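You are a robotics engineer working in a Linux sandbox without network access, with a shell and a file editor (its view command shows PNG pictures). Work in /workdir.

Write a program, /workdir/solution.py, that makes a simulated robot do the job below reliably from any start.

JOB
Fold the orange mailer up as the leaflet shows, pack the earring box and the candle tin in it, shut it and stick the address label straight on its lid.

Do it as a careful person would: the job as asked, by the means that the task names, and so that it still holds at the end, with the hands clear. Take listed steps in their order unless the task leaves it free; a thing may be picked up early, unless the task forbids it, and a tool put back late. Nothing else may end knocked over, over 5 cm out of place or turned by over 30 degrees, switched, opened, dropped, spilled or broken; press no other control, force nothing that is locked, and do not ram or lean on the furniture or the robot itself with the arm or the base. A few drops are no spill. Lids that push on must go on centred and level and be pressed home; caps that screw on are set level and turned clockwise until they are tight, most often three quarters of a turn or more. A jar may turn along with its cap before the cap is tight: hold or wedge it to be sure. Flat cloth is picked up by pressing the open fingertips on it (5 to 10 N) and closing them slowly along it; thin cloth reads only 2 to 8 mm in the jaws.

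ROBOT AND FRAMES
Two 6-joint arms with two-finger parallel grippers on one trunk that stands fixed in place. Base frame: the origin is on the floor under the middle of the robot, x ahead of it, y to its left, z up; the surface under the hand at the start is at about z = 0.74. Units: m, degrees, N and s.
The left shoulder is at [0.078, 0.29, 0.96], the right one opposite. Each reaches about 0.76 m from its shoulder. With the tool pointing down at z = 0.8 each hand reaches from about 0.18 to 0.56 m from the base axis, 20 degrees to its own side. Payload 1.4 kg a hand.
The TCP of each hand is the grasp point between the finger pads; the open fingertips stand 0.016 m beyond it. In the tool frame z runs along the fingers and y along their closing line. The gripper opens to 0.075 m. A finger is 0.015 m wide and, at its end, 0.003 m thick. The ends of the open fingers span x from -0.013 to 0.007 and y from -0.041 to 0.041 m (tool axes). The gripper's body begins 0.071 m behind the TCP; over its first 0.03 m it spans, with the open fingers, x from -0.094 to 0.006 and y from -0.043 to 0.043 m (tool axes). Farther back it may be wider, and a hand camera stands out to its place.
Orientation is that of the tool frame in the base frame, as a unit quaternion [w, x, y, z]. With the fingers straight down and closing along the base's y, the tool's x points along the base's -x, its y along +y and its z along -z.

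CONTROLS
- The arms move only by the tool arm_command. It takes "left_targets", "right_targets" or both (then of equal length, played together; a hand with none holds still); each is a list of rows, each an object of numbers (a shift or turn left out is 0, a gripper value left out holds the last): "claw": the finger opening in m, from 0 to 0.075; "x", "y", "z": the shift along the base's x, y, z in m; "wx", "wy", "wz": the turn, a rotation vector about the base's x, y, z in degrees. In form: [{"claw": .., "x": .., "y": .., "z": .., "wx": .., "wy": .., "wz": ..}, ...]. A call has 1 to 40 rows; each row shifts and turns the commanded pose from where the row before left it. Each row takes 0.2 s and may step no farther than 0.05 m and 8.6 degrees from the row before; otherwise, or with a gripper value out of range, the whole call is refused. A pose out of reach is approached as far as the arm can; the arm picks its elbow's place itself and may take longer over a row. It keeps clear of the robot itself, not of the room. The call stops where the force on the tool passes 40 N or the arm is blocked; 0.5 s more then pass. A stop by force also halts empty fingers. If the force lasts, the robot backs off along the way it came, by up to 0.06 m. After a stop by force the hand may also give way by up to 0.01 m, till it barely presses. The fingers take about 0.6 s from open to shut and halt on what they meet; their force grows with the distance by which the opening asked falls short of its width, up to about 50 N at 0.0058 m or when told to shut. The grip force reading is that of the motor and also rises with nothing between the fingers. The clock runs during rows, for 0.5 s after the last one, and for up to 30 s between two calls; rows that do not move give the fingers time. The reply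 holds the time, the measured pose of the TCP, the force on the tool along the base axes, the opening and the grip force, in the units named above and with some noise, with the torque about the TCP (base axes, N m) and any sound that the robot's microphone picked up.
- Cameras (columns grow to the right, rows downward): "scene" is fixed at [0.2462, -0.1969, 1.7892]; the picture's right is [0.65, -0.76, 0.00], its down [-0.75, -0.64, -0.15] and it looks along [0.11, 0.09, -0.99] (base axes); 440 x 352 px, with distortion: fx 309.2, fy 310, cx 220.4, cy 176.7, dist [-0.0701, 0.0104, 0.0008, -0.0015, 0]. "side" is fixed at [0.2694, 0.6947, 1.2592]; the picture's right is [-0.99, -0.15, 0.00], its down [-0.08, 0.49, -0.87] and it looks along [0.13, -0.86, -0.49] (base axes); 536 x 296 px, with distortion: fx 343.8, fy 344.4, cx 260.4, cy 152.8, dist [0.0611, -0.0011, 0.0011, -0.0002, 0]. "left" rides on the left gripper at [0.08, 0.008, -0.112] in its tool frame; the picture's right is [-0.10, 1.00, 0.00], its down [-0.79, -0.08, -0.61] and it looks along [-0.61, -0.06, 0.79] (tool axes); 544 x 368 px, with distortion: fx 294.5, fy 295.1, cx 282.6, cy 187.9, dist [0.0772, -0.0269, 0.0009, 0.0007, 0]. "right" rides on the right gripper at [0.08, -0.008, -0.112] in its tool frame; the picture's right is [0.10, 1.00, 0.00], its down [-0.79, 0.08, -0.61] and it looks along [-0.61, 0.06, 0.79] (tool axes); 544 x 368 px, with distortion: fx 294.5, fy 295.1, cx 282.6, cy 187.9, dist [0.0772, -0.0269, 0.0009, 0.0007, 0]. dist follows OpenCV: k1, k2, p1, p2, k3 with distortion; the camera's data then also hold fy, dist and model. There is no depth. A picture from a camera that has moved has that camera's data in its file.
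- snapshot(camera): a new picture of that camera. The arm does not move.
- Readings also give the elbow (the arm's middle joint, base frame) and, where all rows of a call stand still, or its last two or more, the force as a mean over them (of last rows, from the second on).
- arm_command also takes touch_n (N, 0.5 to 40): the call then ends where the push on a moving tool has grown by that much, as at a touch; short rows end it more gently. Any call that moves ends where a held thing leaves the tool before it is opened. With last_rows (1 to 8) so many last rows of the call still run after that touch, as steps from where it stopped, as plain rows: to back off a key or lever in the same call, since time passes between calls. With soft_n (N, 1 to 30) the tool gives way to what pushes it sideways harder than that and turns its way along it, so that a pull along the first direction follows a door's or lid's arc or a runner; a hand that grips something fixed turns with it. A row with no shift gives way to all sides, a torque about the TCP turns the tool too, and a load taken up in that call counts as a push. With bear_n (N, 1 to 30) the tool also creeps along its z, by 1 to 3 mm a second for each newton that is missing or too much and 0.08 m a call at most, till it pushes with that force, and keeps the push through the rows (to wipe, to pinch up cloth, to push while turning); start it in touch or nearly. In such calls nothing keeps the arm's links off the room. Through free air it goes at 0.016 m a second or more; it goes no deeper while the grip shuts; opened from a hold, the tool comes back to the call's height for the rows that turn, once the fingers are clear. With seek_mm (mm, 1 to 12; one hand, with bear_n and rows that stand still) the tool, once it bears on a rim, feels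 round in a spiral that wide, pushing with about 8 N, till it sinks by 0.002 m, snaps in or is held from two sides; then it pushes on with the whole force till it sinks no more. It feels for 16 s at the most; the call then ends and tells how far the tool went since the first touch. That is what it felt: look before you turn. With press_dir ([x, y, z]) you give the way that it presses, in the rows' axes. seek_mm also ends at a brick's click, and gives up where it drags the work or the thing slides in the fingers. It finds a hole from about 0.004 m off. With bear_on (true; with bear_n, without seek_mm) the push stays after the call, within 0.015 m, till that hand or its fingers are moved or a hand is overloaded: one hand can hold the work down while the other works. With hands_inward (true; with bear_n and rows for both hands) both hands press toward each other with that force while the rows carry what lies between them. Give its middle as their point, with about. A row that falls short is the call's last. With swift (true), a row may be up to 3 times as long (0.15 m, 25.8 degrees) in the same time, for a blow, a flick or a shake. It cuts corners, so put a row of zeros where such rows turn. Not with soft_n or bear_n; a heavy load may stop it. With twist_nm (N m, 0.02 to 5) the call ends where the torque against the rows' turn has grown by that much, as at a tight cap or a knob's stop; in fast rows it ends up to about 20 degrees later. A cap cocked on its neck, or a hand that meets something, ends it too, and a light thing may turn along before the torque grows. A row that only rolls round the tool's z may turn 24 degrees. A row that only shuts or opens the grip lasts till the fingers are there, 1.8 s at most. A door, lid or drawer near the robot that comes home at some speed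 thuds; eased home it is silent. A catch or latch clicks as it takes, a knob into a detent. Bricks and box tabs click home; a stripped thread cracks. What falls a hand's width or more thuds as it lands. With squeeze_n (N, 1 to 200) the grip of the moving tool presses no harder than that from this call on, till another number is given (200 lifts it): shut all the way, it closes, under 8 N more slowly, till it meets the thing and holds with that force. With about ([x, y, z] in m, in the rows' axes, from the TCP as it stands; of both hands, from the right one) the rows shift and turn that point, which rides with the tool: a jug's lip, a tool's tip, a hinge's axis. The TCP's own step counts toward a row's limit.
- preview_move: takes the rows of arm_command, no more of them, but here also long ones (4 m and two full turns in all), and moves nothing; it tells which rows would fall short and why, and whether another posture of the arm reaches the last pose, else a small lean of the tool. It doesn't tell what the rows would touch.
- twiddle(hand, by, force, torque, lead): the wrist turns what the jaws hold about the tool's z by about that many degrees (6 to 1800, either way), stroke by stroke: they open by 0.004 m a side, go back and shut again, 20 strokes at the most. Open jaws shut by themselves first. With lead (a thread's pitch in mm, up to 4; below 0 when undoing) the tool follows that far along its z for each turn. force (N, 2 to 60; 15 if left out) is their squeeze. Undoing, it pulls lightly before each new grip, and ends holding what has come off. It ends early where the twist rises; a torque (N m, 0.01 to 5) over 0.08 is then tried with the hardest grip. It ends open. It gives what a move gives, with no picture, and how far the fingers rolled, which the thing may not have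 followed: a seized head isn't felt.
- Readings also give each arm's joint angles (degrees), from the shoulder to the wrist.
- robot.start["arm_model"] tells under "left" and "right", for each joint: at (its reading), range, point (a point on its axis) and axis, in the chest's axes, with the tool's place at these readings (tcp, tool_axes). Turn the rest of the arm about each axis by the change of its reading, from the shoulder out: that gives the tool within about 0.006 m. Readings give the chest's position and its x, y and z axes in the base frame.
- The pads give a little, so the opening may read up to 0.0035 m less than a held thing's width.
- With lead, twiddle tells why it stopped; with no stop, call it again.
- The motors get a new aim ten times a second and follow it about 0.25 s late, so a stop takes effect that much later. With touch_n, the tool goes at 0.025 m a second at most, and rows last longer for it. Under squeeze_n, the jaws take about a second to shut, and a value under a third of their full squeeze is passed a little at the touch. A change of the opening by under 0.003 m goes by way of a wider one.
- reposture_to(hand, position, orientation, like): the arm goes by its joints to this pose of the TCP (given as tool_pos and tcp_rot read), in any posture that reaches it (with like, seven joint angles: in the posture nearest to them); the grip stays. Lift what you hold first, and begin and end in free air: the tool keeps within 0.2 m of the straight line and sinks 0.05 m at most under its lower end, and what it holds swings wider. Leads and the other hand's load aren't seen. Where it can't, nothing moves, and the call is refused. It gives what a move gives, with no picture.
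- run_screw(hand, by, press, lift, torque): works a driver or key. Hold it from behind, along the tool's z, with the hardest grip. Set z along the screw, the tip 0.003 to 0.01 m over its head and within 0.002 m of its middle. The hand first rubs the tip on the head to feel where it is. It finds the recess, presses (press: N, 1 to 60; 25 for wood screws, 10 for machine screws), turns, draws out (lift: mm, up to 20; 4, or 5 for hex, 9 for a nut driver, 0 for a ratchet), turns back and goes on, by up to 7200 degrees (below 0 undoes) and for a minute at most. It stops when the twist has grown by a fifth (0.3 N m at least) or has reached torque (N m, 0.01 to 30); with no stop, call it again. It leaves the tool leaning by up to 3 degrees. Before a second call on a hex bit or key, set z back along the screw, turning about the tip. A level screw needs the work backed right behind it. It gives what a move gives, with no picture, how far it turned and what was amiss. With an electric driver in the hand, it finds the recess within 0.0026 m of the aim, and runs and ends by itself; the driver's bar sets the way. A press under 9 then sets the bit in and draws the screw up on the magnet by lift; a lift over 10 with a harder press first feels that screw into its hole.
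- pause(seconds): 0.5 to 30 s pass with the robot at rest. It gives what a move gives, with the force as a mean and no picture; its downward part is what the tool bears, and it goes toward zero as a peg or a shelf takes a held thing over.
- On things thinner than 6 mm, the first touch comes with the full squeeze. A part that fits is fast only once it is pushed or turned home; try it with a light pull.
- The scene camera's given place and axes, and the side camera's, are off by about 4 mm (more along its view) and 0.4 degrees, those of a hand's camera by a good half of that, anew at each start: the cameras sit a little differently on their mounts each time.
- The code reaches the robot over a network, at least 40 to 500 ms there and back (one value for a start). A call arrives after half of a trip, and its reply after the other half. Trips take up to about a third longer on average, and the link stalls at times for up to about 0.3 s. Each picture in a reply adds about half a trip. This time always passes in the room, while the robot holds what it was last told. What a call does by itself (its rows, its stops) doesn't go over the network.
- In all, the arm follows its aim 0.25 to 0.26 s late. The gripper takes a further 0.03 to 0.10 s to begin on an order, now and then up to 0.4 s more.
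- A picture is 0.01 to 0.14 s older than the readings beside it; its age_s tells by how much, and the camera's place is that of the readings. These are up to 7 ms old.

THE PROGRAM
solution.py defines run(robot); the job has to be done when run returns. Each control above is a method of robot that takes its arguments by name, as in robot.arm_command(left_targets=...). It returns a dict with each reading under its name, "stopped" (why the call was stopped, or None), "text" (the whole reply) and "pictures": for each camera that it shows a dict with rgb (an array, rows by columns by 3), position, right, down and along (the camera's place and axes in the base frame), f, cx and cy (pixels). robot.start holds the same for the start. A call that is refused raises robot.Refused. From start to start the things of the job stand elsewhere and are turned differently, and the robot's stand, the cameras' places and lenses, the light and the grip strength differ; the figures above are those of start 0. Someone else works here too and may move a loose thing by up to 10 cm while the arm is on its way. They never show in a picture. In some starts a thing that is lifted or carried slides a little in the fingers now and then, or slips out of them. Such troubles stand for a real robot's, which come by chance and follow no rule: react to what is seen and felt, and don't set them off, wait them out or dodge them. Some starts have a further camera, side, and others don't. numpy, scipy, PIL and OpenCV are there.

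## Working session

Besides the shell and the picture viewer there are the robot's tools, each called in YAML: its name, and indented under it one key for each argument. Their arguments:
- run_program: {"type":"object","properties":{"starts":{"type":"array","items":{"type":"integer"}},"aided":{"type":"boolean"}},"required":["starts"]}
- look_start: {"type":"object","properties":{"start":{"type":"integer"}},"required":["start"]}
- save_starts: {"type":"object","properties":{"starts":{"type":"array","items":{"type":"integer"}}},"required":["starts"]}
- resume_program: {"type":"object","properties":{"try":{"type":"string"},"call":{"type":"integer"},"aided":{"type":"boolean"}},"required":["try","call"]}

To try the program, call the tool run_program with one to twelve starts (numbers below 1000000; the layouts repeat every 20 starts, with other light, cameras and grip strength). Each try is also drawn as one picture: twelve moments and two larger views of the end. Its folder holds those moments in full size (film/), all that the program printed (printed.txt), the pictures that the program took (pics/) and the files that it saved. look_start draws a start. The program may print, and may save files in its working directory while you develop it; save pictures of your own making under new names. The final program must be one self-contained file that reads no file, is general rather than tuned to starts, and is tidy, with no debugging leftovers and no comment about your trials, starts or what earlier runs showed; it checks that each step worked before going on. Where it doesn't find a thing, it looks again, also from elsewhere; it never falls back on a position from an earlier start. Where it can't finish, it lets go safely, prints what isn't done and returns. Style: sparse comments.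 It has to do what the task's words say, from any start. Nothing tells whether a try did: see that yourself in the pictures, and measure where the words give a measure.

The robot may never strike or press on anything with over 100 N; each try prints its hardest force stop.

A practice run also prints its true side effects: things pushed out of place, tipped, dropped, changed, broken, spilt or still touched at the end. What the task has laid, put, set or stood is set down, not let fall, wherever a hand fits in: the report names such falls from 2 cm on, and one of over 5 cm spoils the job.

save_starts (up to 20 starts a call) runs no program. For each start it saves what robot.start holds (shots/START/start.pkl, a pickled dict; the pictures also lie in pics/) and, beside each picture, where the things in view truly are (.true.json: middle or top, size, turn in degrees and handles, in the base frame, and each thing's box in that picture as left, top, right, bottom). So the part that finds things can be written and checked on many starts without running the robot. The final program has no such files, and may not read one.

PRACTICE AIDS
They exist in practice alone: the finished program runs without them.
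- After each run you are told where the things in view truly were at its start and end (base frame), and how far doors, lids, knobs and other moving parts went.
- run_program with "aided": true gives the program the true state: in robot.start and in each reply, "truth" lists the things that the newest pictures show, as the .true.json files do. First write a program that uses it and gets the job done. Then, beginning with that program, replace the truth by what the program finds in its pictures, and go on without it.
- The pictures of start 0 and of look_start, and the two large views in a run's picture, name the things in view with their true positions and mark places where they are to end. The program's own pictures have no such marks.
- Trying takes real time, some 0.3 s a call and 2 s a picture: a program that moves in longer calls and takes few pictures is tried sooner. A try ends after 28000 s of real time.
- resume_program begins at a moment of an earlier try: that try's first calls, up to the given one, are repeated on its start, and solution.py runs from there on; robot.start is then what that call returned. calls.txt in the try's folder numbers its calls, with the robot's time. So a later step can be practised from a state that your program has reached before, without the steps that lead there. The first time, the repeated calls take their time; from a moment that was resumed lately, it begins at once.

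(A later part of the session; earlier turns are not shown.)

```bash
cd /workdir; cat src/core.py
```

```text
"""Folds the mailer, packs it, shuts it and labels it.

Lengths are in mm and angles in degrees. The world frame is the robot's base frame lifted to the table top.
"""
import heapq
import re

import cv2
import numpy as np
from scipy.ndimage import map_coordinates
from scipy.optimize import least_squares
from scipy.spatial.transform import Rotation

TABLE = np.array([0, 0, 740.0])
HANDS = ('left', 'right')
SIDE = {'left': 1, 'right': -1}
EYE = np.eye(3)


class Trouble(Exception):
    pass


# ---------------------------------------------------------------- geometry

def rx(a):
    c, s = np.cos(np.radians(a)), np.sin(np.radians(a))
    return np.array([[1, 0, 0], [0, c, -s], [0, s, c]])


def ry(a):
    c, s = np.cos(np.radians(a)), np.sin(np.radians(a))
    return np.array([[c, 0, s], [0, 1, 0], [-s, 0, c]])


def rz(a):
    c, s = np.cos(np.radians(a)), np.sin(np.radians(a))
    return np.array([[c, -s, 0], [s, c, 0], [0, 0, 1]])


def turn(v):
    return cv2.Rodrigues(np.radians(np.asarray(v, float)))[0]


def unturn(R):
    return np.degrees(Rotation.from_matrix(R).as_rotvec())


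def wrap(a):
    return (a + 180) % 360 - 180


def polar(r, a):
    return r * np.array([np.cos(np.radians(a)), np.sin(np.radians(a))])


def heading(v):
    return np.degrees(np.arctan2(v[1], v[0]))


def norm(v):
    return np.sqrt(np.sum(np.square(v), -1))


def place(pose):
    """Axes and origin of a pose (x, y, yaw) on the table."""
    return rz(pose[2]), np.array([pose[0], pose[1], 0.0])


DOWN = np.diag([-1.0, 1.0, -1.0])


def tilt(az, pitch=0, roll=0):
    """Tool down, its slanted side facing az degrees left of +y; pitch tips it that way, roll to its left."""
    return rz(90 + az) @ ry(-pitch) @ rx(roll) @ DOWN


def lean(az, x, y):
    """Tool down, its slanted side facing az, with its body leaning toward +x and +y by these angles."""
    return turn((-y, x, 0)) @ tilt(az)


# ---------------------------------------------------------------- arms

LIMITS = np.array([[-148, 173], [-88, 118], [2, 175], [-88, 88], [2, 178], [-118, 118]], float)
STIFFNESS = np.array([85, 85, 85, 15, 15, 12.0]) * 1000
DEAD_BAND = np.array([0.27, 0.75, 0.46, 0.42, 0.42, 0.42])
PLAY = np.array([0.15, 0.06, 0, 0, 0.04, 0.04])
FLEX = np.array([0, 0.05, 0.03, 0.38, 0.37, 0.3])
BEYOND = np.triu(np.tile([0, 1.3, 1.0, 0.45, 0.35, 0.65], (6, 1)))
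SHOULDER = np.array([60, 300, 220.9])
UPPER, FORE, WRIST, BEND = 264, 252.5, 74.4, 13.65
FLANGE = np.array([44, 0, 166.3])
TIP = np.array([-1, 0, 16.0])


def chain(q, sg):
    """TCP, tool axes, and a point and direction of each joint's axis."""
    o = SHOULDER * [1, sg, 1]
    R = rz(-sg * q[0])
    points, axes = [o], [np.array([0, 0, -sg * 1.0])]
    for step, angle in (((20, 0, 0), q[1]), ((0, 0, UPPER), q[2] - BEND), ((0, 0, FORE), q[3] + BEND)):
        o = o + R @ step
        points.append(o)
        axes.append(R[:, 1])
        R = R @ ry(angle)
    o = o + WRIST * R[:, 2]
    axes.append(-sg * R[:, 0])
    R = R @ rx(-sg * (q[4] - 90))
    axes.append(-sg * R[:, 2])
    R = R @ rz(-sg * q[5])
    return o + R @ FLANGE, R, np.array(points + [o, o]), np.array(axes)


def solve(p, R, sg):
    """Joint angles for a TCP pose, and how much farther the arm could stretch."""
    w = p - R @ FLANGE - SHOULDER * [1, sg, 1]
    az = heading(w)
    M = rz(-az) @ R
    pitch = np.arctan2(M[0, 2], M[2, 2]) % (2 * np.pi)
    r = np.hypot(w[0], w[1]) - 20 - WRIST * np.sin(pitch)
    z = w[2] - WRIST * np.cos(pitch)
    e = np.arccos(min(1, max(-1, (r * r + z * z - UPPER ** 2 - FORE ** 2) / (2 * UPPER * FORE))))
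    q2 = np.degrees(np.arctan2(r, z) - np.arctan2(FORE * np.sin(e), UPPER + FORE * np.cos(e)))
    q3 = np.degrees(e) + BEND
    q = np.array([-sg * az, q2, q3, np.degrees(pitch) - q2 - q3,
                  90 + sg * np.degrees(np.arcsin(min(1, max(-1, M[1, 2])))),
                  -sg * np.degrees(np.arctan2(M[1, 0], M[1, 1]))])
    return q, UPPER + FORE - np.hypot(r, z)


def sag(q, sg):
    """How far the joints give under the arm's weight without the readings showing it."""
    _, R, J, axes = chain(q, sg)
    centres = np.array([J[1], (J[1] + J[2]) / 2, (J[2] + J[3]) / 2, (J[3] + J[4]) / 2, J[4] + 20 * R[:, 2],
                        J[4] + R @ [10, 0, 80]])
    lever = BEYOND @ centres - BEYOND.sum(1)[:, None] * J
    torque = 9.81e-3 * (lever[:, 0] * axes[:, 1] - lever[:, 1] * axes[:, 0])
    return FLEX * torque + 0.11 * np.tanh(torque / [1, 0.3, 0.3, 0.1, 0.1, 0.5])


BLADE = np.array([(-1, 2, 13, 4), (-5, 3, 3, 7), (-3, 5, -12, 9), (-19, 5, -12, 9), (-5, 8, -33, 12), (-25, 8, -33, 12),
                  (-42, 8, -33, 12), (-6, 12, -55, 14), (-32, 12, -55, 14), (-58, 12, -55, 14), (-82, 12, -58, 13)], float)
PALM = np.array([(x, y, -76, 17) for x in (-80, -56, -32, -8) for y in (-28, 0, 28)]
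                + [(-44, 0, z, 33) for z in (-105, -130, -155, -180)]
                + [(x, 0, -122, 10) for x in (0, 20, 40, 60)] + [(90, 0, -123, 25)], float)
TRUNK = [(EYE, np.array([0, 0, 130]), np.array([145, 450, 25])), (EYE, np.array([0, 0, 460]), np.array([70, 70, 350]))]


def spheres(q, sg, claw):
    """Centres and radii of spheres that cover an arm from its elbow on, the fingers first."""
    p, R, J, axes = chain(q, sg)
    blade = BLADE + [0, claw / 2, 0, 0]
    hand = np.vstack([blade, blade * [1, -1, 1, 1], PALM])
    links = np.vstack([J[4] + np.outer([-15, 30, 70], sg * axes[4]), J[3] + np.outer([-15, 15], axes[3]),
                       J[2] + np.outer(np.arange(6) / 6, J[3] - J[2])])
    return np.vstack([p + hand[:, :3] @ R.T, links]), np.concatenate([hand[:, 3], np.full(len(links), 38)])


def stack(boxes):
    return [np.array(column) for column in zip(*boxes)]


def gap(body, boxes):
    """The least distance of the spheres from the boxes (stacked axes, centres, half sizes)."""
    centres, radii = body
    R, c, half = boxes
    return (norm(np.maximum(np.abs((centres - c[:, None]) @ R) - half[:, None], 0)) - radii).min()


def apart(a, b):
    return (norm(a[0][:, None] - b[0]) - a[1][:, None] - b[1]).min()


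def route(start, goal, room, margin):
    """Joint waypoints that keep room(q) over the margin, except close to the two ends."""
    lever = np.resize([7, 7, 5, 4, 3, 2.0], len(start))
    far = lambda a, b: norm((a - b) * lever)
    ends = [(q, room(q) - 3) for q in (start, goal)]

    def free(a, b):
        steps = np.linspace(a, b, int(far(a, b) / 12) + 2)[1:]
        return all(room(q) >= min([margin] + [r + 0.15 * far(q, e) for e, r in ends]) for q in steps)

    if free(start, goal):
        return [start, goal]
    if len(start) > 6:
        return None
    rng = np.random.default_rng(0)
    trees = [[[start]], [[goal]]]
    for k in range(1500):
        spread = 15 + k / 15
        aim = np.clip(start + rng.random() * (goal - start) + spread * rng.uniform(-1, 1, 6), *(LIMITS + [5, -5]).T)
        a = min(trees[k % 2], key=lambda path: far(path[-1], aim))
        q = a[-1] + (aim - a[-1]) * min(1, 80 / far(aim, a[-1]))
        again, stretch = solve(*chain(q, 1)[:2], 1)
        if stretch < 4 or np.abs(again - q).max() > 0.1 or not free(a[-1], q):
            continue
        trees[k % 2].append(a + [q])
        b = min(trees[1 - k % 2], key=lambda path: far(path[-1], q))
        if free(q, b[-1]):
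            path = (a + [q] + b[::-1])[::1 - 2 * (k % 2)]
            for _ in range(40):
                i, j = np.sort(rng.uniform(0, len(path) - 1, 2))
                u, v = (path[int(t)] + t % 1 * (path[int(t) + 1] - path[int(t)]) for t in (i, j))
                if int(j) > int(i) and free(u, v):
                    path = path[:int(i) + 1] + [u, v] + path[int(j) + 1:]
            return path
    return None


class Way:
    """A waypoint: a fingertip's place (finger +1 or -1, 0 for their middle) and the force it exerts."""

    def __init__(self, tip, R, claw, finger=0, force=(0, 0, 0), speed=150):
        self.tip, self.R, self.claw, self.finger, self.speed = np.asarray(tip, float), R, claw, finger, speed
        self.force = np.asarray(force, float)
        self.p = self.tip - R @ (TIP + [0, finger * claw / 2, 0])

    def but(self, **changes):
        """A copy with these changes and, unless one is given, no force."""
        return Way(**{'tip': self.tip, 'R': self.R, 'claw': self.claw, 'finger': self.finger, 'speed': self.speed, **changes})

    def moved(self, R, t):
        return self.but(tip=R @ self.tip + t, R=R @ self.R, force=R @ self.force)

    def mirrored(self):
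        flip = np.array([-1, 1, 1])
        return self.but(tip=flip * self.tip, R=flip[:, None] * self.R * [1, -1, 1], finger=-self.finger,
                        force=flip * self.force)


class Arm:
    """One arm. Its error holds the joints' offsets, the shift and turn of its base, and those of its camera."""

    def __init__(self, name, reply):
        self.name, self.sg = name, SIDE[name]
        self.bias, self.drag = np.zeros(6), np.zeros(6)
        self.correct(np.r_[np.zeros(10), -0.8, np.zeros(7)])
        self.read(reply)
        self.claw = self.opening
        self.lost = self.reset = False
        self.resync()

    def correct(self, error):
        self.error, self.offset, self.Rb = error, error[:6], turn(error[9:12])
        shoulder = SHOULDER * [1, self.sg, 1]
        self.tb = shoulder + error[6:9] - self.Rb @ shoulder
        along = np.array([-0.6092, -self.sg * 0.06, 0.7907])
        right = np.cross(along, [0, 0, 1])
        self.lens = np.array([79.5, self.sg * 7.8, -111.7]), np.c_[right, np.cross(along, right), along]
        self.lens = self.lens[0], self.lens[1] / norm(self.lens[1].T)

    def read(self, reply):
        w, x, y, z = reply[self.name + '_tcp_rot']
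        self.seen = 1000 * np.array(reply[self.name + '_tool_pos']) - TABLE, Rotation.from_quat([x, y, z, w]).as_matrix()
        self.q = solve(*self.seen, self.sg)[0]
        self.opening = 1000 * reply[self.name + '_opening']

    def resync(self):
        self.sent, self.aim, self.push = self.seen, self.q.copy(), np.zeros(3)
        self.drag = np.zeros(6)

    def forward(self, q):
        """The true pose of the TCP at these readings."""
        p, R = chain(q + self.offset + sag(q + self.offset, self.sg), self.sg)[:2]
        return self.Rb @ p + self.tb, self.Rb @ R

    def inverse(self, p, R, exact=True):
        """The readings for a true pose, and the room left to the limits (mm of stretch or degrees)."""
        q, stretch = solve((p - self.tb) @ self.Rb, self.Rb.T @ R, self.sg)
        q = q - self.offset - (sag(q - sag(q, self.sg), self.sg) if exact else 0)
        return q, min((q - LIMITS[:, 0]).min(), (LIMITS[:, 1] - q).min(), stretch)

    def body(self, q=None, claw=None):
        centres, radii = spheres((self.q if q is None else q) + self.offset, self.sg, self.claw if claw is None else claw)
        return centres @ self.Rb.T + self.tb, radii

    def camera(self, q, drag):
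        p, R = self.forward(q - PLAY * drag)
        Rc = R @ self.lens[1]
        return p + R @ self.lens[0] + Rc @ self.error[12:15], Rc @ turn(self.error[15:])

    def tip(self, finger=0):
        p, R = self.forward(self.q - PLAY * self.drag)
        return p + R @ (TIP + [0, finger * self.opening / 2, 0])

    def give(self, q, force):
        """Joint deflections that make the fingertip exert this force."""
        p, R, points, axes = chain(q, self.sg)
        return np.degrees(np.cross(axes, p + R @ TIP - points) @ force / STIFFNESS)

    def softness(self, q, direction):
        """How many mm the fingertip gives for each newton along this direction."""
        p, R, points, axes = chain(q, self.sg)
        return (np.cross(axes, p + R @ TIP - points) @ direction) ** 2 @ (1 / STIFFNESS)

    def steps(self, a, b):
        """How many rows the leg from state a to waypoint b needs."""
        p, R, force = a
        q = self.inverse(b.p, b.R, False)[0]
        sunk = norm(chain(q + self.give(q, b.force - force), self.sg)[0] - chain(q, self.sg)[0])
        spin = norm(unturn(b.R @ R.T))
        return int(np.ceil(max((norm(b.p - p) + sunk) / (0.2 * b.speed), spin / min(6.0, 1 + 0.045 * b.speed), 1) - 1e-6))

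    def row(self, p, R, force, claw):
        q = self.inverse(p, R)[0]
        if np.abs(q - self.aim).max() > 0.01:
            self.drag = np.clip(self.drag + (q - self.aim) / 0.08, -1, 1)
        self.aim, self.push, self.claw, self.reset = q, force, claw, False
        p, R = chain(q + self.drag * (DEAD_BAND + PLAY) - self.bias + self.give(q, force), self.sg)[:2]
        shift, spin = p - self.sent[0], unturn(R @ self.sent[1].T)
        scale = min(1, 49 / (norm(shift) + 1e-9), 8.5 / (norm(spin) + 1e-9))
        shift, spin = shift * scale, spin * scale
        self.sent = self.sent[0] + shift, turn(spin) @ self.sent[1]
        row = dict(zip(('x', 'y', 'z', 'wx', 'wy', 'wz'), map(float, np.r_[shift / 1000, spin])))
        return dict(row, claw=float(np.clip(claw / 1000, 0, 0.075)))


class Rig:
    def __init__(self, robot):
        self.robot = robot
        self.arms = {h: Arm(h, robot.start) for h in HANDS}
        self.text = ''

    def call(self, control, **arguments):
        reply = getattr(self.robot, control)(**arguments)
        if 'left_tool_pos' in reply:
            for arm in self.arms.values():
                arm.read(reply)
        self.text += reply['text']
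        return reply

    def move(self, paths, hold=0, **options):
        """Plays the hands' waypoints leg by leg together. Returns why it stopped early, or None."""
        arms = [self.arms[h] for h in paths]
        state = {a.name: (*a.forward(a.aim), a.push) for a in arms}
        plan = {a.name: [] for a in arms}
        for leg in range(max(map(len, paths.values()))):
            ways = {a.name: paths[a.name][min(leg, len(paths[a.name]) - 1)] for a in arms}
            n = max(a.steps(state[a.name], ways[a.name]) for a in arms)
            for a in arms:
                (p, R, force), w = state[a.name], ways[a.name]
                spin = unturn(w.R @ R.T)
                for t in np.arange(1, n + 1) / n:
                    plan[a.name].append((p + t * (w.p - p), turn(t * spin) @ R, force + t * (w.force - force), w.claw))
                state[a.name] = w.p, w.R, w.force
        return self.play({h: rows + rows[-1:] * hold for h, rows in plan.items()}, **options)

    def play(self, plan, carrying=False, **options):
        count, first = len(next(iter(plan.values()))), 0
        while first < count:
            part = {h: rows[first:first + 40] for h, rows in plan.items()}
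            for a in self.arms.values():
                # a stop takes the push off an idle hand too
                if a.reset and a.name not in plan and a.push.any():
                    part[a.name] = [(*a.forward(a.aim), a.push, a.claw)] * min(40, count - first)
            reply = self.call('arm_command', **options,
                              **{h + '_targets': [self.arms[h].row(*s) for s in rows] for h, rows in part.items()})
            stop = reply['stopped'] or ('out of reach' if 'out of reach' in reply['text'] else None)
            if not stop:
                first += 40
                continue
            for a in self.arms.values():
                if a.name in plan:
                    a.resync()
                    a.lost |= not reply['stopped']
                elif reply['stopped']:
                    a.sent, a.reset = a.seen, True
            row = re.search(r'row (\d+)', stop)
            if carrying or 'left the tool' not in stop or not row:
                return stop
            first += max(int(row.group(1)) - 1, 1)
        return None

    def anchor(self, arm):
        """After a row out of reach the commanded pose is unknown; this sets it to the present one."""
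        p, R = arm.seen
        self.call('reposture_to', hand=arm.name, position=((p + TABLE) / 1000).tolist(),
                  orientation=np.roll(Rotation.from_matrix(R).as_quat(), 1).tolist())
        arm.resync()
        arm.sent, arm.lost = (p, R), False

    def travel(self, goals, boxes, margin=20, **options):
        """Takes the hands through free air to these waypoints, together where they can, else in the given order."""
        arms = [self.arms[h] for h in goals]
        ends = []
        for a in arms:
            if a.lost:
                self.anchor(a)
            q, room = a.inverse(goals[a.name].p, goals[a.name].R)
            if room < 0:
                raise Trouble(f'the {a.name} hand cannot reach {goals[a.name].tip.round()}')
            ends.append(q)
            a.bias *= 1 - min(0.7, np.abs(q - a.aim).max() / 60)
        idle = [a.body() for a in self.arms.values() if a not in arms]
        solids = stack(boxes)

        def room(q):
            moving = [a.body(joints, max(a.claw, goals[a.name].claw)) for a, joints in zip(arms, q.reshape(-1, 6))]
            return min([gap(body, solids) for body in moving] + [apart(*moving, *idle) - 12])

        path = route(np.concatenate([a.aim for a in arms]), np.concatenate(ends), room, margin)
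        if path is None and len(arms) > 1:
            for h in goals:
                self.travel({h: goals[h]}, boxes, margin, **options)
            return
        if path is None and margin > 8:
            return self.travel(goals, boxes, margin / 2, **options)
        if path is None:
            raise Trouble(f'no free way for the {arms[0].name} hand')
        fine = np.vstack([path[:1]] + [np.linspace(a, b, 12)[1:] for a, b in zip(path, path[1:])]).reshape(-1, len(arms), 6)
        cost = np.full(len(fine) - 1, 1e-6)
        for k, a in enumerate(arms):
            poses = [chain(q, a.sg)[:2] for q in fine[:, k]]
            cost = np.maximum(cost, [max(norm(p1 - p0) / 42, norm(unturn(R1 @ R0.T)) / 7.5)
                                     for (p0, R0), (p1, R1) in zip(poses, poses[1:])])
        clock = np.r_[0, np.cumsum(cost)]
        ticks = np.linspace(0, clock[-1], int(clock[-1]) + 2)[1:]
        plan = {}
        for k, a in enumerate(arms):
            joints = np.array([np.interp(ticks, clock, column) for column in fine[:, k].T]).T
            plan[a.name] = [(*a.forward(q), np.zeros(3), goals[a.name].claw) for q in joints]
        stop = self.play(plan, **options)
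        if stop:
            raise Trouble(f'a move through free air was stopped: {stop}')

    def settle(self, *hands, within=1.2):
        """Takes out what friction has left, for hands in free air."""
        for _ in range(2):
            rows = {}
            for a in map(self.arms.get, hands):
                p, R = a.forward(a.aim)
                if norm(p + R @ TIP - a.tip()) < within:
                    continue
                miss = a.aim - a.q + PLAY * a.drag
                way = np.where(np.abs(a.drag) > 0.99, a.drag, np.sign(miss))
                a.bias = np.clip(a.bias - np.where(way == a.drag, miss, 0), -1.5, 1.5)
                # a joint that has overshot goes back and comes again from the same side
                a.drag = np.where(miss * way < -0.08, -1.3 * way, way)
                rows[a.name + '_targets'] = [a.row(p, R, a.push, a.claw) for _ in range(2)]
                a.drag = way
                rows[a.name + '_targets'] += [a.row(p, R, a.push, a.claw) for _ in range(2)]
            if not rows:
                return
            self.call('arm_command', **rows)
```

```bash
cd /workdir; cat src/card.py; cat src/vision.py
```

```text
from core import *

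# ---------------------------------------------------------------- the mailer (x right, y toward the lid)

CARD = 3.0


def _both(half):
    return half + [(-x, y) for x, y in half[::-1]]


def _panels():
    """name: (parent, a point of its crease, the crease's axis, outline in the flat blank)"""
    ear = [(79.8, 55), (124.5, 55), (127, 57.5), (127, 91), (103, 105), (79.8, 107)]
    panels = {
        'base': (None, (0, 0), (0, 0), _both([(83.2, -51.5), (83.2, 51.5)])),
        'front': ('base', (0, -51.5), (-1, 0),
                  _both([(2, -98.7), (7.5, -101.5), (11, -109.5), (79.8, -109.5), (79.8, -51.5)])),
        'back': ('base', (0, 51.5), (1, 0), _both([(79.8, 51.5), (79.8, 109.3)])),
        'lid': ('back', (0, 109.3), (1, 0), _both([(72, 109.3), (72, 209)])),
        'flap': ('lid', (0, 209), (1, 0), _both([(67, 209), (67, 243), (65.5, 250), (61, 256.5), (54, 260), (48, 261)])),
    }
    for s, end in ((1, '+'), (-1, '-')):
        for name, parent, x, outline in (
                ('outer', 'base', 83.2, [(83.2, -53), (141.2, -53), (141.2, 53), (83.2, 53)]),
                ('top', 'outer' + end, 141.2, [(141.2, -48.7), (148, -48.7), (148, 48.7), (141.2, 48.7)]),
                ('inner', 'top' + end, 148, [(148, -48.5), (204.5, -46), (204.5, -11), (207, -9), (207, 9), (204.5, 11),
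                                             (204.5, 46), (148, 48.5)]),
                ('front ear', 'front', 79.8, [(x, -y) for x, y in ear[::-1]]),
                ('back ear', 'back', 79.8, ear),
                ('wing', 'lid', 72, [(72, 111), (80, 112.5), (88, 116), (97, 122.5), (105, 131), (113, 142), (121, 154),
                                     (121, 185), (72, 201.5)])):
            panels[name + end] = parent, (s * x, 0), (0, -s), [(s * x, y) for x, y in outline[::s]]
    return {n: (p, np.r_[o, CARD / 2], np.r_[a, 0.0], np.c_[np.array(v), np.full(len(v), CARD / 2)])
            for n, (p, o, a, v) in panels.items()}


PANELS = _panels()
NAMES = list(PANELS)


def fold(angles, R=EYE, t=np.zeros(3)):
    """Each panel's rotation and shift from the flat blank, for these crease angles and this pose of the base."""
    frames = {'base': (R, t)}
    for name, (parent, origin, axis, _) in PANELS.items():
        if parent:
            Rp, tp = frames[parent]
            Rc = Rp @ turn(axis * angles[name]) if angles.get(name) else Rp
            frames[name] = Rc, tp + (Rp - Rc) @ origin
    return frames


def panel_boxes(frames):
    """Bounding boxes (axes, centre, half size) of the panels."""
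    boxes = []
    for name, (R, t) in frames.items():
        low, high = PANELS[name][3].min(0), PANELS[name][3].max(0)
        boxes.append((R, R @ (low + high) / 2 + t, (high - low + [0, 0, CARD]) / 2))
    return boxes
from card import *

# ---------------------------------------------------------------- pictures


class View:
    """A picture, the camera's place and axes (right, down, along), and how far these may be off."""

    def __init__(self, picture, p, R, bodies, slack):
        self.p, self.R, self.slack = p, R, np.repeat(slack, 3)
        self.f = np.array([picture['f'], picture.get('fy', picture['f'])])
        self.c = np.array([picture['cx'], picture['cy']])
        self.dist = np.asarray(picture.get('dist', np.zeros(5)), float)
        self.rgb = picture['rgb'].astype(np.float32)
        soft = cv2.GaussianBlur(self.rgb, (0, 0), 0.6)
        self.orange = (soft[..., 0] - soft[..., 2]) / (soft.sum(2) + 20)
        self.light = np.log(soft[..., 0] + 12)
        self.open = np.ones(self.orange.shape, np.uint8)
        for centres, radii in bodies:
            depth = (centres - p) @ R[:, 2]
            for uv, r, z in zip(self.project(centres), radii, depth):
                if z > r + 5:
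                    cv2.circle(self.open, tuple(uv.round().astype(int).tolist()), int(self.f[0] * (r + 3) / z + 2), 0, -1)
        self.vote = np.clip((self.orange - 0.27) / 0.06, -1, 1)
        self.vote[(self.open == 0) & (self.vote < 0)] = 0

    def project(self, points):
        d = (points - self.p) @ self.R
        xy = d[..., :2] / np.maximum(d[..., 2:], 15)
        x, y = np.clip(xy[..., 0], -1.2, 1.2), np.clip(xy[..., 1], -1.2, 1.2)
        k1, k2, p1, p2, k3 = self.dist
        r2 = np.minimum(x * x + y * y, 1.5)
        skew = np.stack([2 * p1 * x * y + p2 * (r2 + 2 * x * x), p1 * (r2 + 2 * y * y) + 2 * p2 * x * y], -1)
        return (xy * (1 + r2 * (k1 + r2 * (k2 + r2 * k3)))[..., None] + skew) * self.f + self.c

    def at(self, image, uv, outside=np.nan):
        flat = uv.reshape(-1, 2).astype(np.float32)
        return map_coordinates(image, flat.T[::-1], np.float32, order=1, cval=outside).reshape(uv.shape[:-1])

    def cover(self, frames):
        """The pixels that the panels cover."""
        mask = np.zeros(self.orange.shape, np.uint8)
        for name, (R, t) in frames.items():
            corners = SLABS[name] @ R.T + t
            if ((corners - self.p) @ self.R[:, 2]).max() > 15:
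                hull = cv2.convexHull((self.project(corners) * 8).astype(np.int32))
                cv2.fillConvexPoly(mask, hull, 1, shift=3)
        return mask

    def shift(self, step):
        self.p, self.R = self.p + step[:3], turn(step[3:]) @ self.R


# ---------------------------------------------------------------- fitting the mailer to pictures

def _rim():
    """Points along the panels' edges: panel, place, outward direction, and whether the card is cut there."""
    rows = []
    for k, (_, _, _, outline) in enumerate(PANELS.values()):
        for a, b in zip(outline, np.roll(outline, -1, 0)):
            count = int((norm(b - a) - 1) / 4)
            for t in (np.arange(count) + 0.5) / max(count, 1):
                p, out = a + t * (b - a), np.cross(b - a, [0, 0, 1]) / norm(b - a)
                rows.append((k, p, out, owner(p + 1.2 * out) < 0))
    return [np.array(column) for column in zip(*rows)]


def _owners():
    chart = np.full((1200, 1200), -1, np.int32)
    for k, (_, _, _, outline) in enumerate(PANELS.values()):
        cv2.fillPoly(chart, [(outline[:, :2] * 2 + 600).round().astype(np.int32)], k)
    return chart


def owner(points):
    """The number of the panel at these places of the flat blank, or -1."""
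    ij = np.clip(points * 2 + 600.5, 0, 1199).astype(int)
    return OWNERS[ij[..., 1], ij[..., 0]]


OWNERS = _owners()
SLABS = {n: np.vstack([p[3] + [0, 0, CARD / 2], p[3] - [0, 0, CARD / 2]]) for n, p in PANELS.items()}
RIM_PANEL, RIM, RIM_OUT, RIM_CUT = _rim()


def tipped(angle):
    """The base's frame when it is tipped up about the back crease."""
    R, crease = rx(-angle), PANELS['back'][1]
    return R, crease - R @ crease


def shape(state):
    """The panels' frames in the world. The mailer rests on its base, or with on_back on its back wall."""
    R, t = place((state['x'], state['y'], state['yaw']))
    if state.get('on_back'):
        Rb, tb = tipped(state['back'])
        R, t = R @ Rb, t + R @ tb
    return fold(state, R, t)


def rim_of(frames):
    R = np.array([f[0] for f in frames.values()])[RIM_PANEL]
    t = np.array([f[1] for f in frames.values()])[RIM_PANEL]
    return np.einsum('nij,nj->ni', R, RIM) + t, np.einsum('nij,nj->ni', R, RIM_OUT), R[:, :, 2]


def hidden(view, frames, points, panels):
    """Which of these points of these panels lie behind another panel."""
    behind = np.zeros(len(points), bool)
    for k, (R, t) in enumerate(frames.values()):
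        eye, local = (view.p - t) @ R, (points - t) @ R
        share = (CARD / 2 - eye[2]) / (local[:, 2] - eye[2] + 1e-9)
        near = (share > 0) & ((1 - share) * norm(local - eye) > 2) & (panels != k)
        behind |= near & (owner(eye + share[:, None] * (local - eye)) == k)
    return behind


def edges(view, frames, reach):
    """Seeks the mailer's outline and its dark cut edges within reach (mm) of where the model has them.

    Returns the rim points found, their places, the picture's normals there and the distance along these in pixels,
    which of them are outline, and which rim points were sought.
    """
    mid, out, face = rim_of(frames)
    ray = mid - view.p
    depth = ray @ view.R[:, 2]
    scale = view.f[0] / np.maximum(depth, 15)
    face = face * -np.sign((out * ray).sum(1) * (face * ray).sum(1))[:, None]
    corner = mid + face * CARD / 2
    uv = view.project(corner)
    along = view.project(corner + np.cross(out, face)) - uv
    length = norm(along) + 1e-9
    along /= length[:, None]
    normal = along[:, ::-1] * [1, -1]
    normal *= np.sign(((view.project(corner + out + face) - uv) * normal).sum(1))[:, None]
    band = ((uv - view.project(mid)) * normal).sum(1)
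    cover = view.cover(frames)
    usable = (depth > 60) & (length > 0.3 * scale) & (view.at(view.open, uv, 0) > 0.9)
    outline = usable & (view.at(cover, uv + 2.2 * normal) + view.at(cover, uv + 5 * normal) < 0.3)
    line = usable & ~outline & RIM_CUT & ((out * ray).sum(1) < 0) & (band > 0.6)
    line[line] = ~hidden(view, frames, mid[line], RIM_PANEL[line])
    sought = np.flatnonzero(outline | line)
    if not len(sought):
        return sought, mid[sought], normal[sought], depth[sought], outline[sought], sought
    outline, normal, along, band = outline[sought], normal[sought], along[sought], band[sought]
    points = np.where(outline[:, None], corner[sought], mid[sought])
    far = np.clip(reach * scale[sought], 2.5, 45)
    s = np.arange(-np.ceil(far.max()) - 1, np.ceil(far.max()) + 1.1, 0.5)
    track = view.project(points)[:, None] + normal[:, None] * s[:, None]
    score = np.zeros(track.shape[:2], np.float32)
    o, n = track[outline], normal[outline, None]
    inner, outer = view.at(view.orange, o - 1.2 * n), view.at(view.orange, o + 1.2 * n)
    score[outline] = (inner - outer) / 0.09 * (inner > 0.24) * (outer < 0.3) * (view.at(view.open, o + 2 * n, 0) > 0.9)
    o, wide = track[~outline], (normal * (band[:, None] + 1.8))[~outline, None]
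    step = (along * np.maximum(band, 0.8)[:, None])[~outline, None]
    dark = sum(view.at(view.light, o + k * step) for k in (-2, -1, 0, 1, 2)) / 5
    sides = np.minimum(view.at(view.light, o - wide), view.at(view.light, o + wide))
    score[~outline] = (sides - dark) / 0.12 * (view.at(view.open, o, 0) > 0.9)
    score = np.nan_to_num(score)
    pull = np.minimum(score, 1.5 + 0.3 * score) * (1 - 0.4 * (s / far[:, None]) ** 2) * (np.abs(s) <= far[:, None])
    best = np.clip(pull.argmax(1), 2, len(s) - 3)
    rows = np.arange(len(best))
    peak = np.maximum(score[rows[:, None], best[:, None] + np.arange(-2, 3)] - 0.5 * score[rows, best, None], 0)
    miss = s[best] + 0.5 * peak @ np.arange(-2, 3) / (peak.sum(1) + 1e-9)
    # against the table the blue channel places the outline without the bias of a colour ratio
    around = np.arange(-2, 2.1, 0.5)
    blue = np.diff(view.at(view.rgb[..., 2], view.project(points)[:, None] + normal[:, None] * (miss[:, None] + around)[..., None]))
    blue = np.maximum(np.nan_to_num(blue), 0)
    miss += np.where(outline & (blue.sum(1) > 30), blue ** 2 @ (around[1:] - 0.25) / ((blue ** 2).sum(1) + 1e-9), 0)
    found = pull[rows, best] > 0.9
    return sought[found], points[found], normal[found], miss[found], outline[found], sought


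def fit(views, state, slack, reaches=(10, 6, 4, 2.5, 2), prior=None):
    """Adjusts the state's entries named in slack, and the cameras, to the edges. Returns the state and the evidence."""
    state, prior, names = dict(state), prior or state, list(slack)
    count = len(names)
    stiff = 1 / np.concatenate([[slack[n] for n in names]] + [np.r_[v.slack, 0.4] for v in views]) ** 2
    total = np.r_[[state[n] - prior[n] for n in names], np.zeros(7 * len(views))]
    for reach in reaches:
        frames = shape(state)
        mid = rim_of(frames)[0]
        motion = np.array([(rim_of(shape({**state, n: state[n] + 0.01}))[0] - mid) * 100 for n in names]).reshape(count, len(mid), 3)
        blocks, misses, pixels, seen, asked = [], [], [], [], []
        for k, view in enumerate(views):
            which, points, normal, miss, outline, sought = edges(view, frames, reach)
            d = (points - view.p) @ view.R
            g = np.c_[normal, -(normal * d[:, :2]).sum(1) / d[:, 2]] * view.f[0] / d[:, 2:] @ view.R.T
            J = np.zeros((len(which), len(total)))
            J[:, :count] = np.einsum('kni,ni->nk', motion[:, which], g)
            J[:, count + 7 * k:count + 7 * k + 7] = np.c_[-g, -np.radians(np.cross(points - view.p, g)), outline]
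            blocks.append(J)
            misses.append(miss - outline * total[count + 7 * k + 6])
            pixels.append(view.f[0] / d[:, 2])
            seen.append(which)
            asked.append(sought)
        J, miss, pixels = np.vstack(blocks), np.concatenate(misses), np.concatenate(pixels)
        noise = np.hypot(0.4, 0.5 * pixels)
        step = np.zeros(len(total))
        for share in (0.6, 0.4, 0.25, 0.25):
            rest = miss - J @ step
            trust = 1 / (1 + (rest / np.maximum(1.2 * noise, share * reach * pixels)) ** 2) ** 2 / (2.5 * noise) ** 2
            information = J.T * trust @ J
            step = np.linalg.solve(information + np.diag(stiff), J.T * trust @ miss - stiff * total)
        total += step
        for n, change in zip(names, step):
            state[n] += change
        for k, view in enumerate(views):
            view.shift(step[count + 7 * k:count + 7 * k + 6])
    good = np.concatenate(seen)[np.abs(miss - J @ step) < 2.5 * noise]
    spread = np.sqrt(np.diag(np.linalg.inv(information + np.diag(stiff))))
    tally = lambda which: dict(zip(NAMES, np.bincount(RIM_PANEL[which], minlength=len(NAMES))))
    return state, dict(found=tally(good), sought=tally(np.concatenate(asked)), spread=dict(zip(names, spread)),
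                       information=information, total=total)


def match(views, state):
    """How well the mailer in this state covers the orange of the pictures, in square mm."""
    frames = shape(state)
    middle = frames['base'][1] + [0, 0, 40]
    return sum((norm(middle - v.p) / v.f[0]) ** 2 * v.vote[v.cover(frames) > 0].sum() for v in views)


# ---------------------------------------------------------------- calibration

ERROR_MEAN = np.array([0] * 10 + [-0.8, 0, -0.5, -0.5, 1.8, 0, 0, 0])
ERROR_SPREAD = np.array([0.3, 0.35, 0.2, 2.6, 1.8, 2.2, 10, 4, 2, 0.12, 0.6, 0.4, 0.8, 0.8, 2.3, 0.13, 0.15, 0.12])


def camera_of(picture):
    u, _, v = np.linalg.svd(np.c_[picture['right'], picture['down'], picture['along']])
    return 1000 * np.array(picture['position']) - TABLE, u @ v


def joints_of(arm, picture):
    """The arm's readings when it took this picture."""
    p, R = camera_of(picture)
    R = R @ arm.lens[1].T
    return solve(p - R @ arm.lens[0], R, arm.sg)[0]


def calibrate(arms, sights, pose):
    """Finds the arms' errors from camera poses fitted to the blank at this pose. Returns its better pose and the misfit."""
    def misfit(x):
        for arm, error in zip(arms, x[3:].reshape(2, -1)):
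            arm.correct(ERROR_MEAN + error * ERROR_SPREAD)
        R, t = place(pose + x[:3] * [9, 9, 0.5])
        R = R @ rz(-pose[2])
        rest = [x]
        for arm, q, drag, view, weight in sights:
            p, Rc = arm.camera(q, drag)
            rest.append(weight @ np.r_[p - R @ (view.p - place(pose)[1]) - t, unturn(Rc @ (R @ view.R).T)])
        return np.concatenate(rest)

    start = np.concatenate([np.zeros(3)] + [(a.error - ERROR_MEAN) / ERROR_SPREAD for a in arms])
    x = least_squares(misfit, start, loss='soft_l1', f_scale=2.5, ftol=1e-3, max_nfev=12).x
    return pose + x[:3] * [9, 9, 0.5], np.sqrt(np.mean(misfit(x)[len(x):] ** 2))


def weight_of(evidence):
    """The weight of a fitted camera pose, allowing for the arm's play."""
    doubt = np.linalg.inv(evidence['information'] + np.diag([1e-4] * 6 + [6]))[:6, :6]
    return np.linalg.cholesky(np.linalg.inv(0.5 * doubt + np.diag([0.35] * 3 + [0.06] * 3) ** 2)).T


# ---------------------------------------------------------------- the table and the things on it

CELL = 3.0
GRID = np.stack(np.meshgrid(np.arange(60, 1000, CELL), np.arange(-750, 750, CELL), [0], indexing='ij'), -1)[:, :, 0]
BOX, TIN, LABEL = 'earring box', 'candle tin', 'address label'
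GOODS = (BOX, TIN)
GOODS_HEIGHT, LABEL_HEIGHT = 17, 75


def disc(radius):
    return cv2.getStructuringElement(cv2.MORPH_ELLIPSE, (2 * int(radius) + 1,) * 2)


def block(x, y, *heights):
    return np.array([(i * x / 2, j * y / 2, z) for z in heights for i, j in ((-1, -1), (1, -1), (1, 1), (-1, 1))])


def within(p, x, y):
    return (np.abs(p[..., 0]) <= x / 2) & (np.abs(p[..., 1]) <= y / 2)


def scan(view, cue, z, pattern, size, yaws, allowed=True):
    """The pose at which the cue, seen from above at height z, best follows the pattern (+1 high, -1 low)."""
    half = int(size / CELL)
    top = np.pad(view.at(cue, view.project(GRID + [0, 0, z]), 0), half)
    local = GRID[:2 * half + 1, :2 * half + 1] - GRID[half, half]
    best = -np.inf, None
    for yaw in yaws:
        kernel = pattern(local @ rz(yaw)).astype(np.float32)
        kernel /= np.where(kernel > 0, (kernel > 0).sum(), (kernel < 0).sum())
        score = np.where(allowed, cv2.matchTemplate(top, kernel, cv2.TM_CCORR), -9)
        i, j = np.unravel_index(score.argmax(), score.shape)
        best = max(best, (score[i, j], (*GRID[i, j, :2], yaw)))
    return np.array(best[1]), best[0]


def hug(view, cue, corners, pose):
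    """Shifts and turns a convex thing until the cue drops most across its outline. Returns the pose and that drop."""
    def drop(pose, depth):
        R, t = place(pose)
        points = corners @ R.T + t
        hull = cv2.convexHull(view.project(points).astype(np.float32))[:, 0]
        side = np.roll(hull, -1, 0) - hull
        length = norm(side) + 1e-6
        out = side[:, ::-1] * [1, -1] / length[:, None] * max(0.8, depth * view.f[0] / norm(points[0] - view.p))
        rim = hull + side * np.linspace(0.08, 0.92, 9)[:, None, None]
        step = np.tanh(view.at(cue, rim - out) - view.at(cue, rim + out)) * view.at(view.open, rim, 0)
        return np.nan_to_num(step).mean(0) @ length / length.sum()

    for depth, step in ((4, 3), (2, 1.2), (1, 0.5), (0.7, 0.2)):
        for _ in range(12):
            tries = pose + step * np.r_[np.zeros((1, 3)), EYE, -EYE] * [1, 1, 1.5]
            scores = [drop(p, depth) for p in tries]
            if max(scores) < scores[0] + 1e-5:
                break
            pose = tries[np.argmax(scores)]
    return pose, drop(pose, 2)


def find_blank(view):
    def pattern(p):
        blank = (owner(p) >= 0).astype(np.uint8)
        return 2.0 * blank - cv2.dilate(blank, disc(4))

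    pose, score = scan(view, view.vote, CARD, pattern, 280, range(-180, 180, 5))
    return pose if score > 0.5 else None


def find(view, name, allowed=True, height=0):
    """Pose of a thing that stands at this height and how sure that is (over 1 for a clear sight), or None."""
    r, g, b = cv2.GaussianBlur(view.rgb, (0, 0), 0.6).transpose(2, 0, 1)
    if name == BOX:
        cue = cv2.morphologyEx(np.clip((b - g) / (r + g + b + 20) / 0.1, 0, 1.5), cv2.MORPH_CLOSE, disc(1))
        pose, score = scan(view, cue * view.open, height + 14, lambda p: 2.0 * within(p, 56, 40) - within(p, 80, 64), 52,
                           range(0, 180, 15), allowed)
        pose, drop = hug(view, cue, block(56, 40, height, height + GOODS_HEIGHT), pose)
        sure = min(score / 0.7, drop / 0.55)
    elif name == TIN:
        cue = np.clip((np.minimum(r, g) - b) / (r + g + b + 20) / 0.1, 0, 1.3) * (r > g)
        cue = np.where(view.open > 0, cue + 0.3 * view.light, 1.8).astype(np.float32)
        z = height + GOODS_HEIGHT
        pose, score = scan(view, cue, z, lambda p: 1.0 * (norm(p) < 9) - (np.abs(norm(p) - 19) < 4), 27, [0], allowed)
        pose, drop = hug(view, -view.light / 0.35, np.c_[polar(22.3, np.arange(0, 360, 20)).T, np.full(18, z)], pose)
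        sure = min(score / 0.6, drop / 0.3)
    else:
        level = np.log(0.62 * np.percentile(r[view.open > 0], 85) + 12)
        cue = np.tanh((view.light - level) / 0.25) * view.open
        pose, score = scan(view, cue, LABEL_HEIGHT, lambda p: 1.0 * within(p - [0, 10, 0], 54, 54) - (
            within(p - [0, 30, 0], 88, 84) & ~within(p, 62, 82)), 90, range(-180, 180, 8), allowed)
        pose, drop = hug(view, view.light / 0.5, block(56, 76, LABEL_HEIGHT), pose)
        sure = min(score / 1.3, drop / 0.5)
    return (pose, sure) if sure > 0.6 else None


def bare_table(view, state):
    """The cells of the grid where the picture shows bare table or the mailer."""
    uv = view.project(GRID)
    tone = cv2.GaussianBlur(np.log(view.rgb + 20), (0, 0), 0.7)
    slope = np.hypot(*[cv2.Sobel(tone, -1, dx, 1 - dx) / 8 for dx in (0, 1)]).max(2)
    light, tint = view.at(view.rgb.sum(2), uv, 0), view.at(view.orange, uv, 1)
    card = (view.at(view.cover(shape(state)), uv, 0) > 0.5).astype(np.uint8)
    plain = (view.at(view.open, uv, 0) > 0.9) & (view.at(slope, uv, 1) < 0.045)
    near = plain & (cv2.dilate(card, disc(14)) > cv2.dilate(card, disc(3)))
    bright = np.percentile(light[near], 75)
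    plain &= (light > 0.33 * bright) & (np.abs(tint - np.median(tint[near & (light > 0.8 * bright)])) < 0.055)
    _, parts, sizes, _ = cv2.connectedComponentsWithStats((~plain).astype(np.uint8))
    return plain | (sizes[parts, cv2.CC_STAT_AREA] < 25) | (cv2.dilate(card, disc(3)) > 0)


class Room:
    """What stands still: the table's front and right edges, low things on it, and boards that lean back."""

    def __init__(self, views, state, goods):
        bare = np.any([bare_table(view, state) for view in views], 0)
        for pose in goods:
            bare |= norm(GRID[..., :2] - pose[:2]) < 48
        parts = cv2.connectedComponents(cv2.morphologyEx(bare.astype(np.uint8), cv2.MORPH_OPEN, disc(4)), connectivity=4)[1]
        bare = cv2.dilate((parts == np.bincount(parts[parts > 0]).argmax()).astype(np.uint8), disc(1)) > 0
        x, y = GRID[:, 0, 0], GRID[0, :, 1]
        self.front, self.right = self.edge(bare[:, np.abs(y) < 420], x), self.edge(bare[x < 800].T, y)
        taken = (~bare & (GRID[..., 0] > self.front + 12) & (GRID[..., 1] > self.right + 12) & (GRID[..., 0] < 840)
                 & (GRID[..., 1] < 560)).astype(np.uint8)
        low, tall = np.zeros_like(taken), np.zeros_like(taken)
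        for outline in cv2.findContours(taken, cv2.RETR_EXTERNAL, cv2.CHAIN_APPROX_SIMPLE)[0]:
            hull = cv2.convexHull(outline)
            if cv2.contourArea(hull) * CELL ** 2 > 900:
                kind = tall if x[outline[:, 0, 1].max()] > 830 else low
                cv2.drawContours(kind, [hull if np.ptp(hull[:, 0], axis=0).max() * CELL < 480 else outline], 0, 1, -1)
        tall[x > 830] = 1
        away = lambda mask: cv2.distanceTransform(mask, cv2.DIST_L2, 5) * CELL
        self.low, self.tall = np.minimum(away(1 - low), 999), away(1 - tall) - away(tall)

    @staticmethod
    def edge(bare, places):
        """Where most columns first show table."""
        first = places[bare.argmax(0)[bare.any(0)]]
        return np.median(first[np.abs(first - max(first, key=lambda v: (np.abs(first - v) < 7).sum())) < 7])

    def gaps(self, centres, radii=0):
        """The distance of each sphere from the things on the table and from the wall beside it."""
        i, j = np.clip(((centres[:, :2] - GRID[0, 0, :2]) / CELL + 0.5).astype(int), 0, np.array(GRID.shape[:2]) - 1).T
        z = centres[:, 2]
        return np.minimum(np.minimum(np.hypot(self.low[i, j], np.maximum(z - 80, 0)), (self.tall[i, j] + 0.45 * z) / 1.1),
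                          centres[:, 1] - self.right + 10) - radii
```

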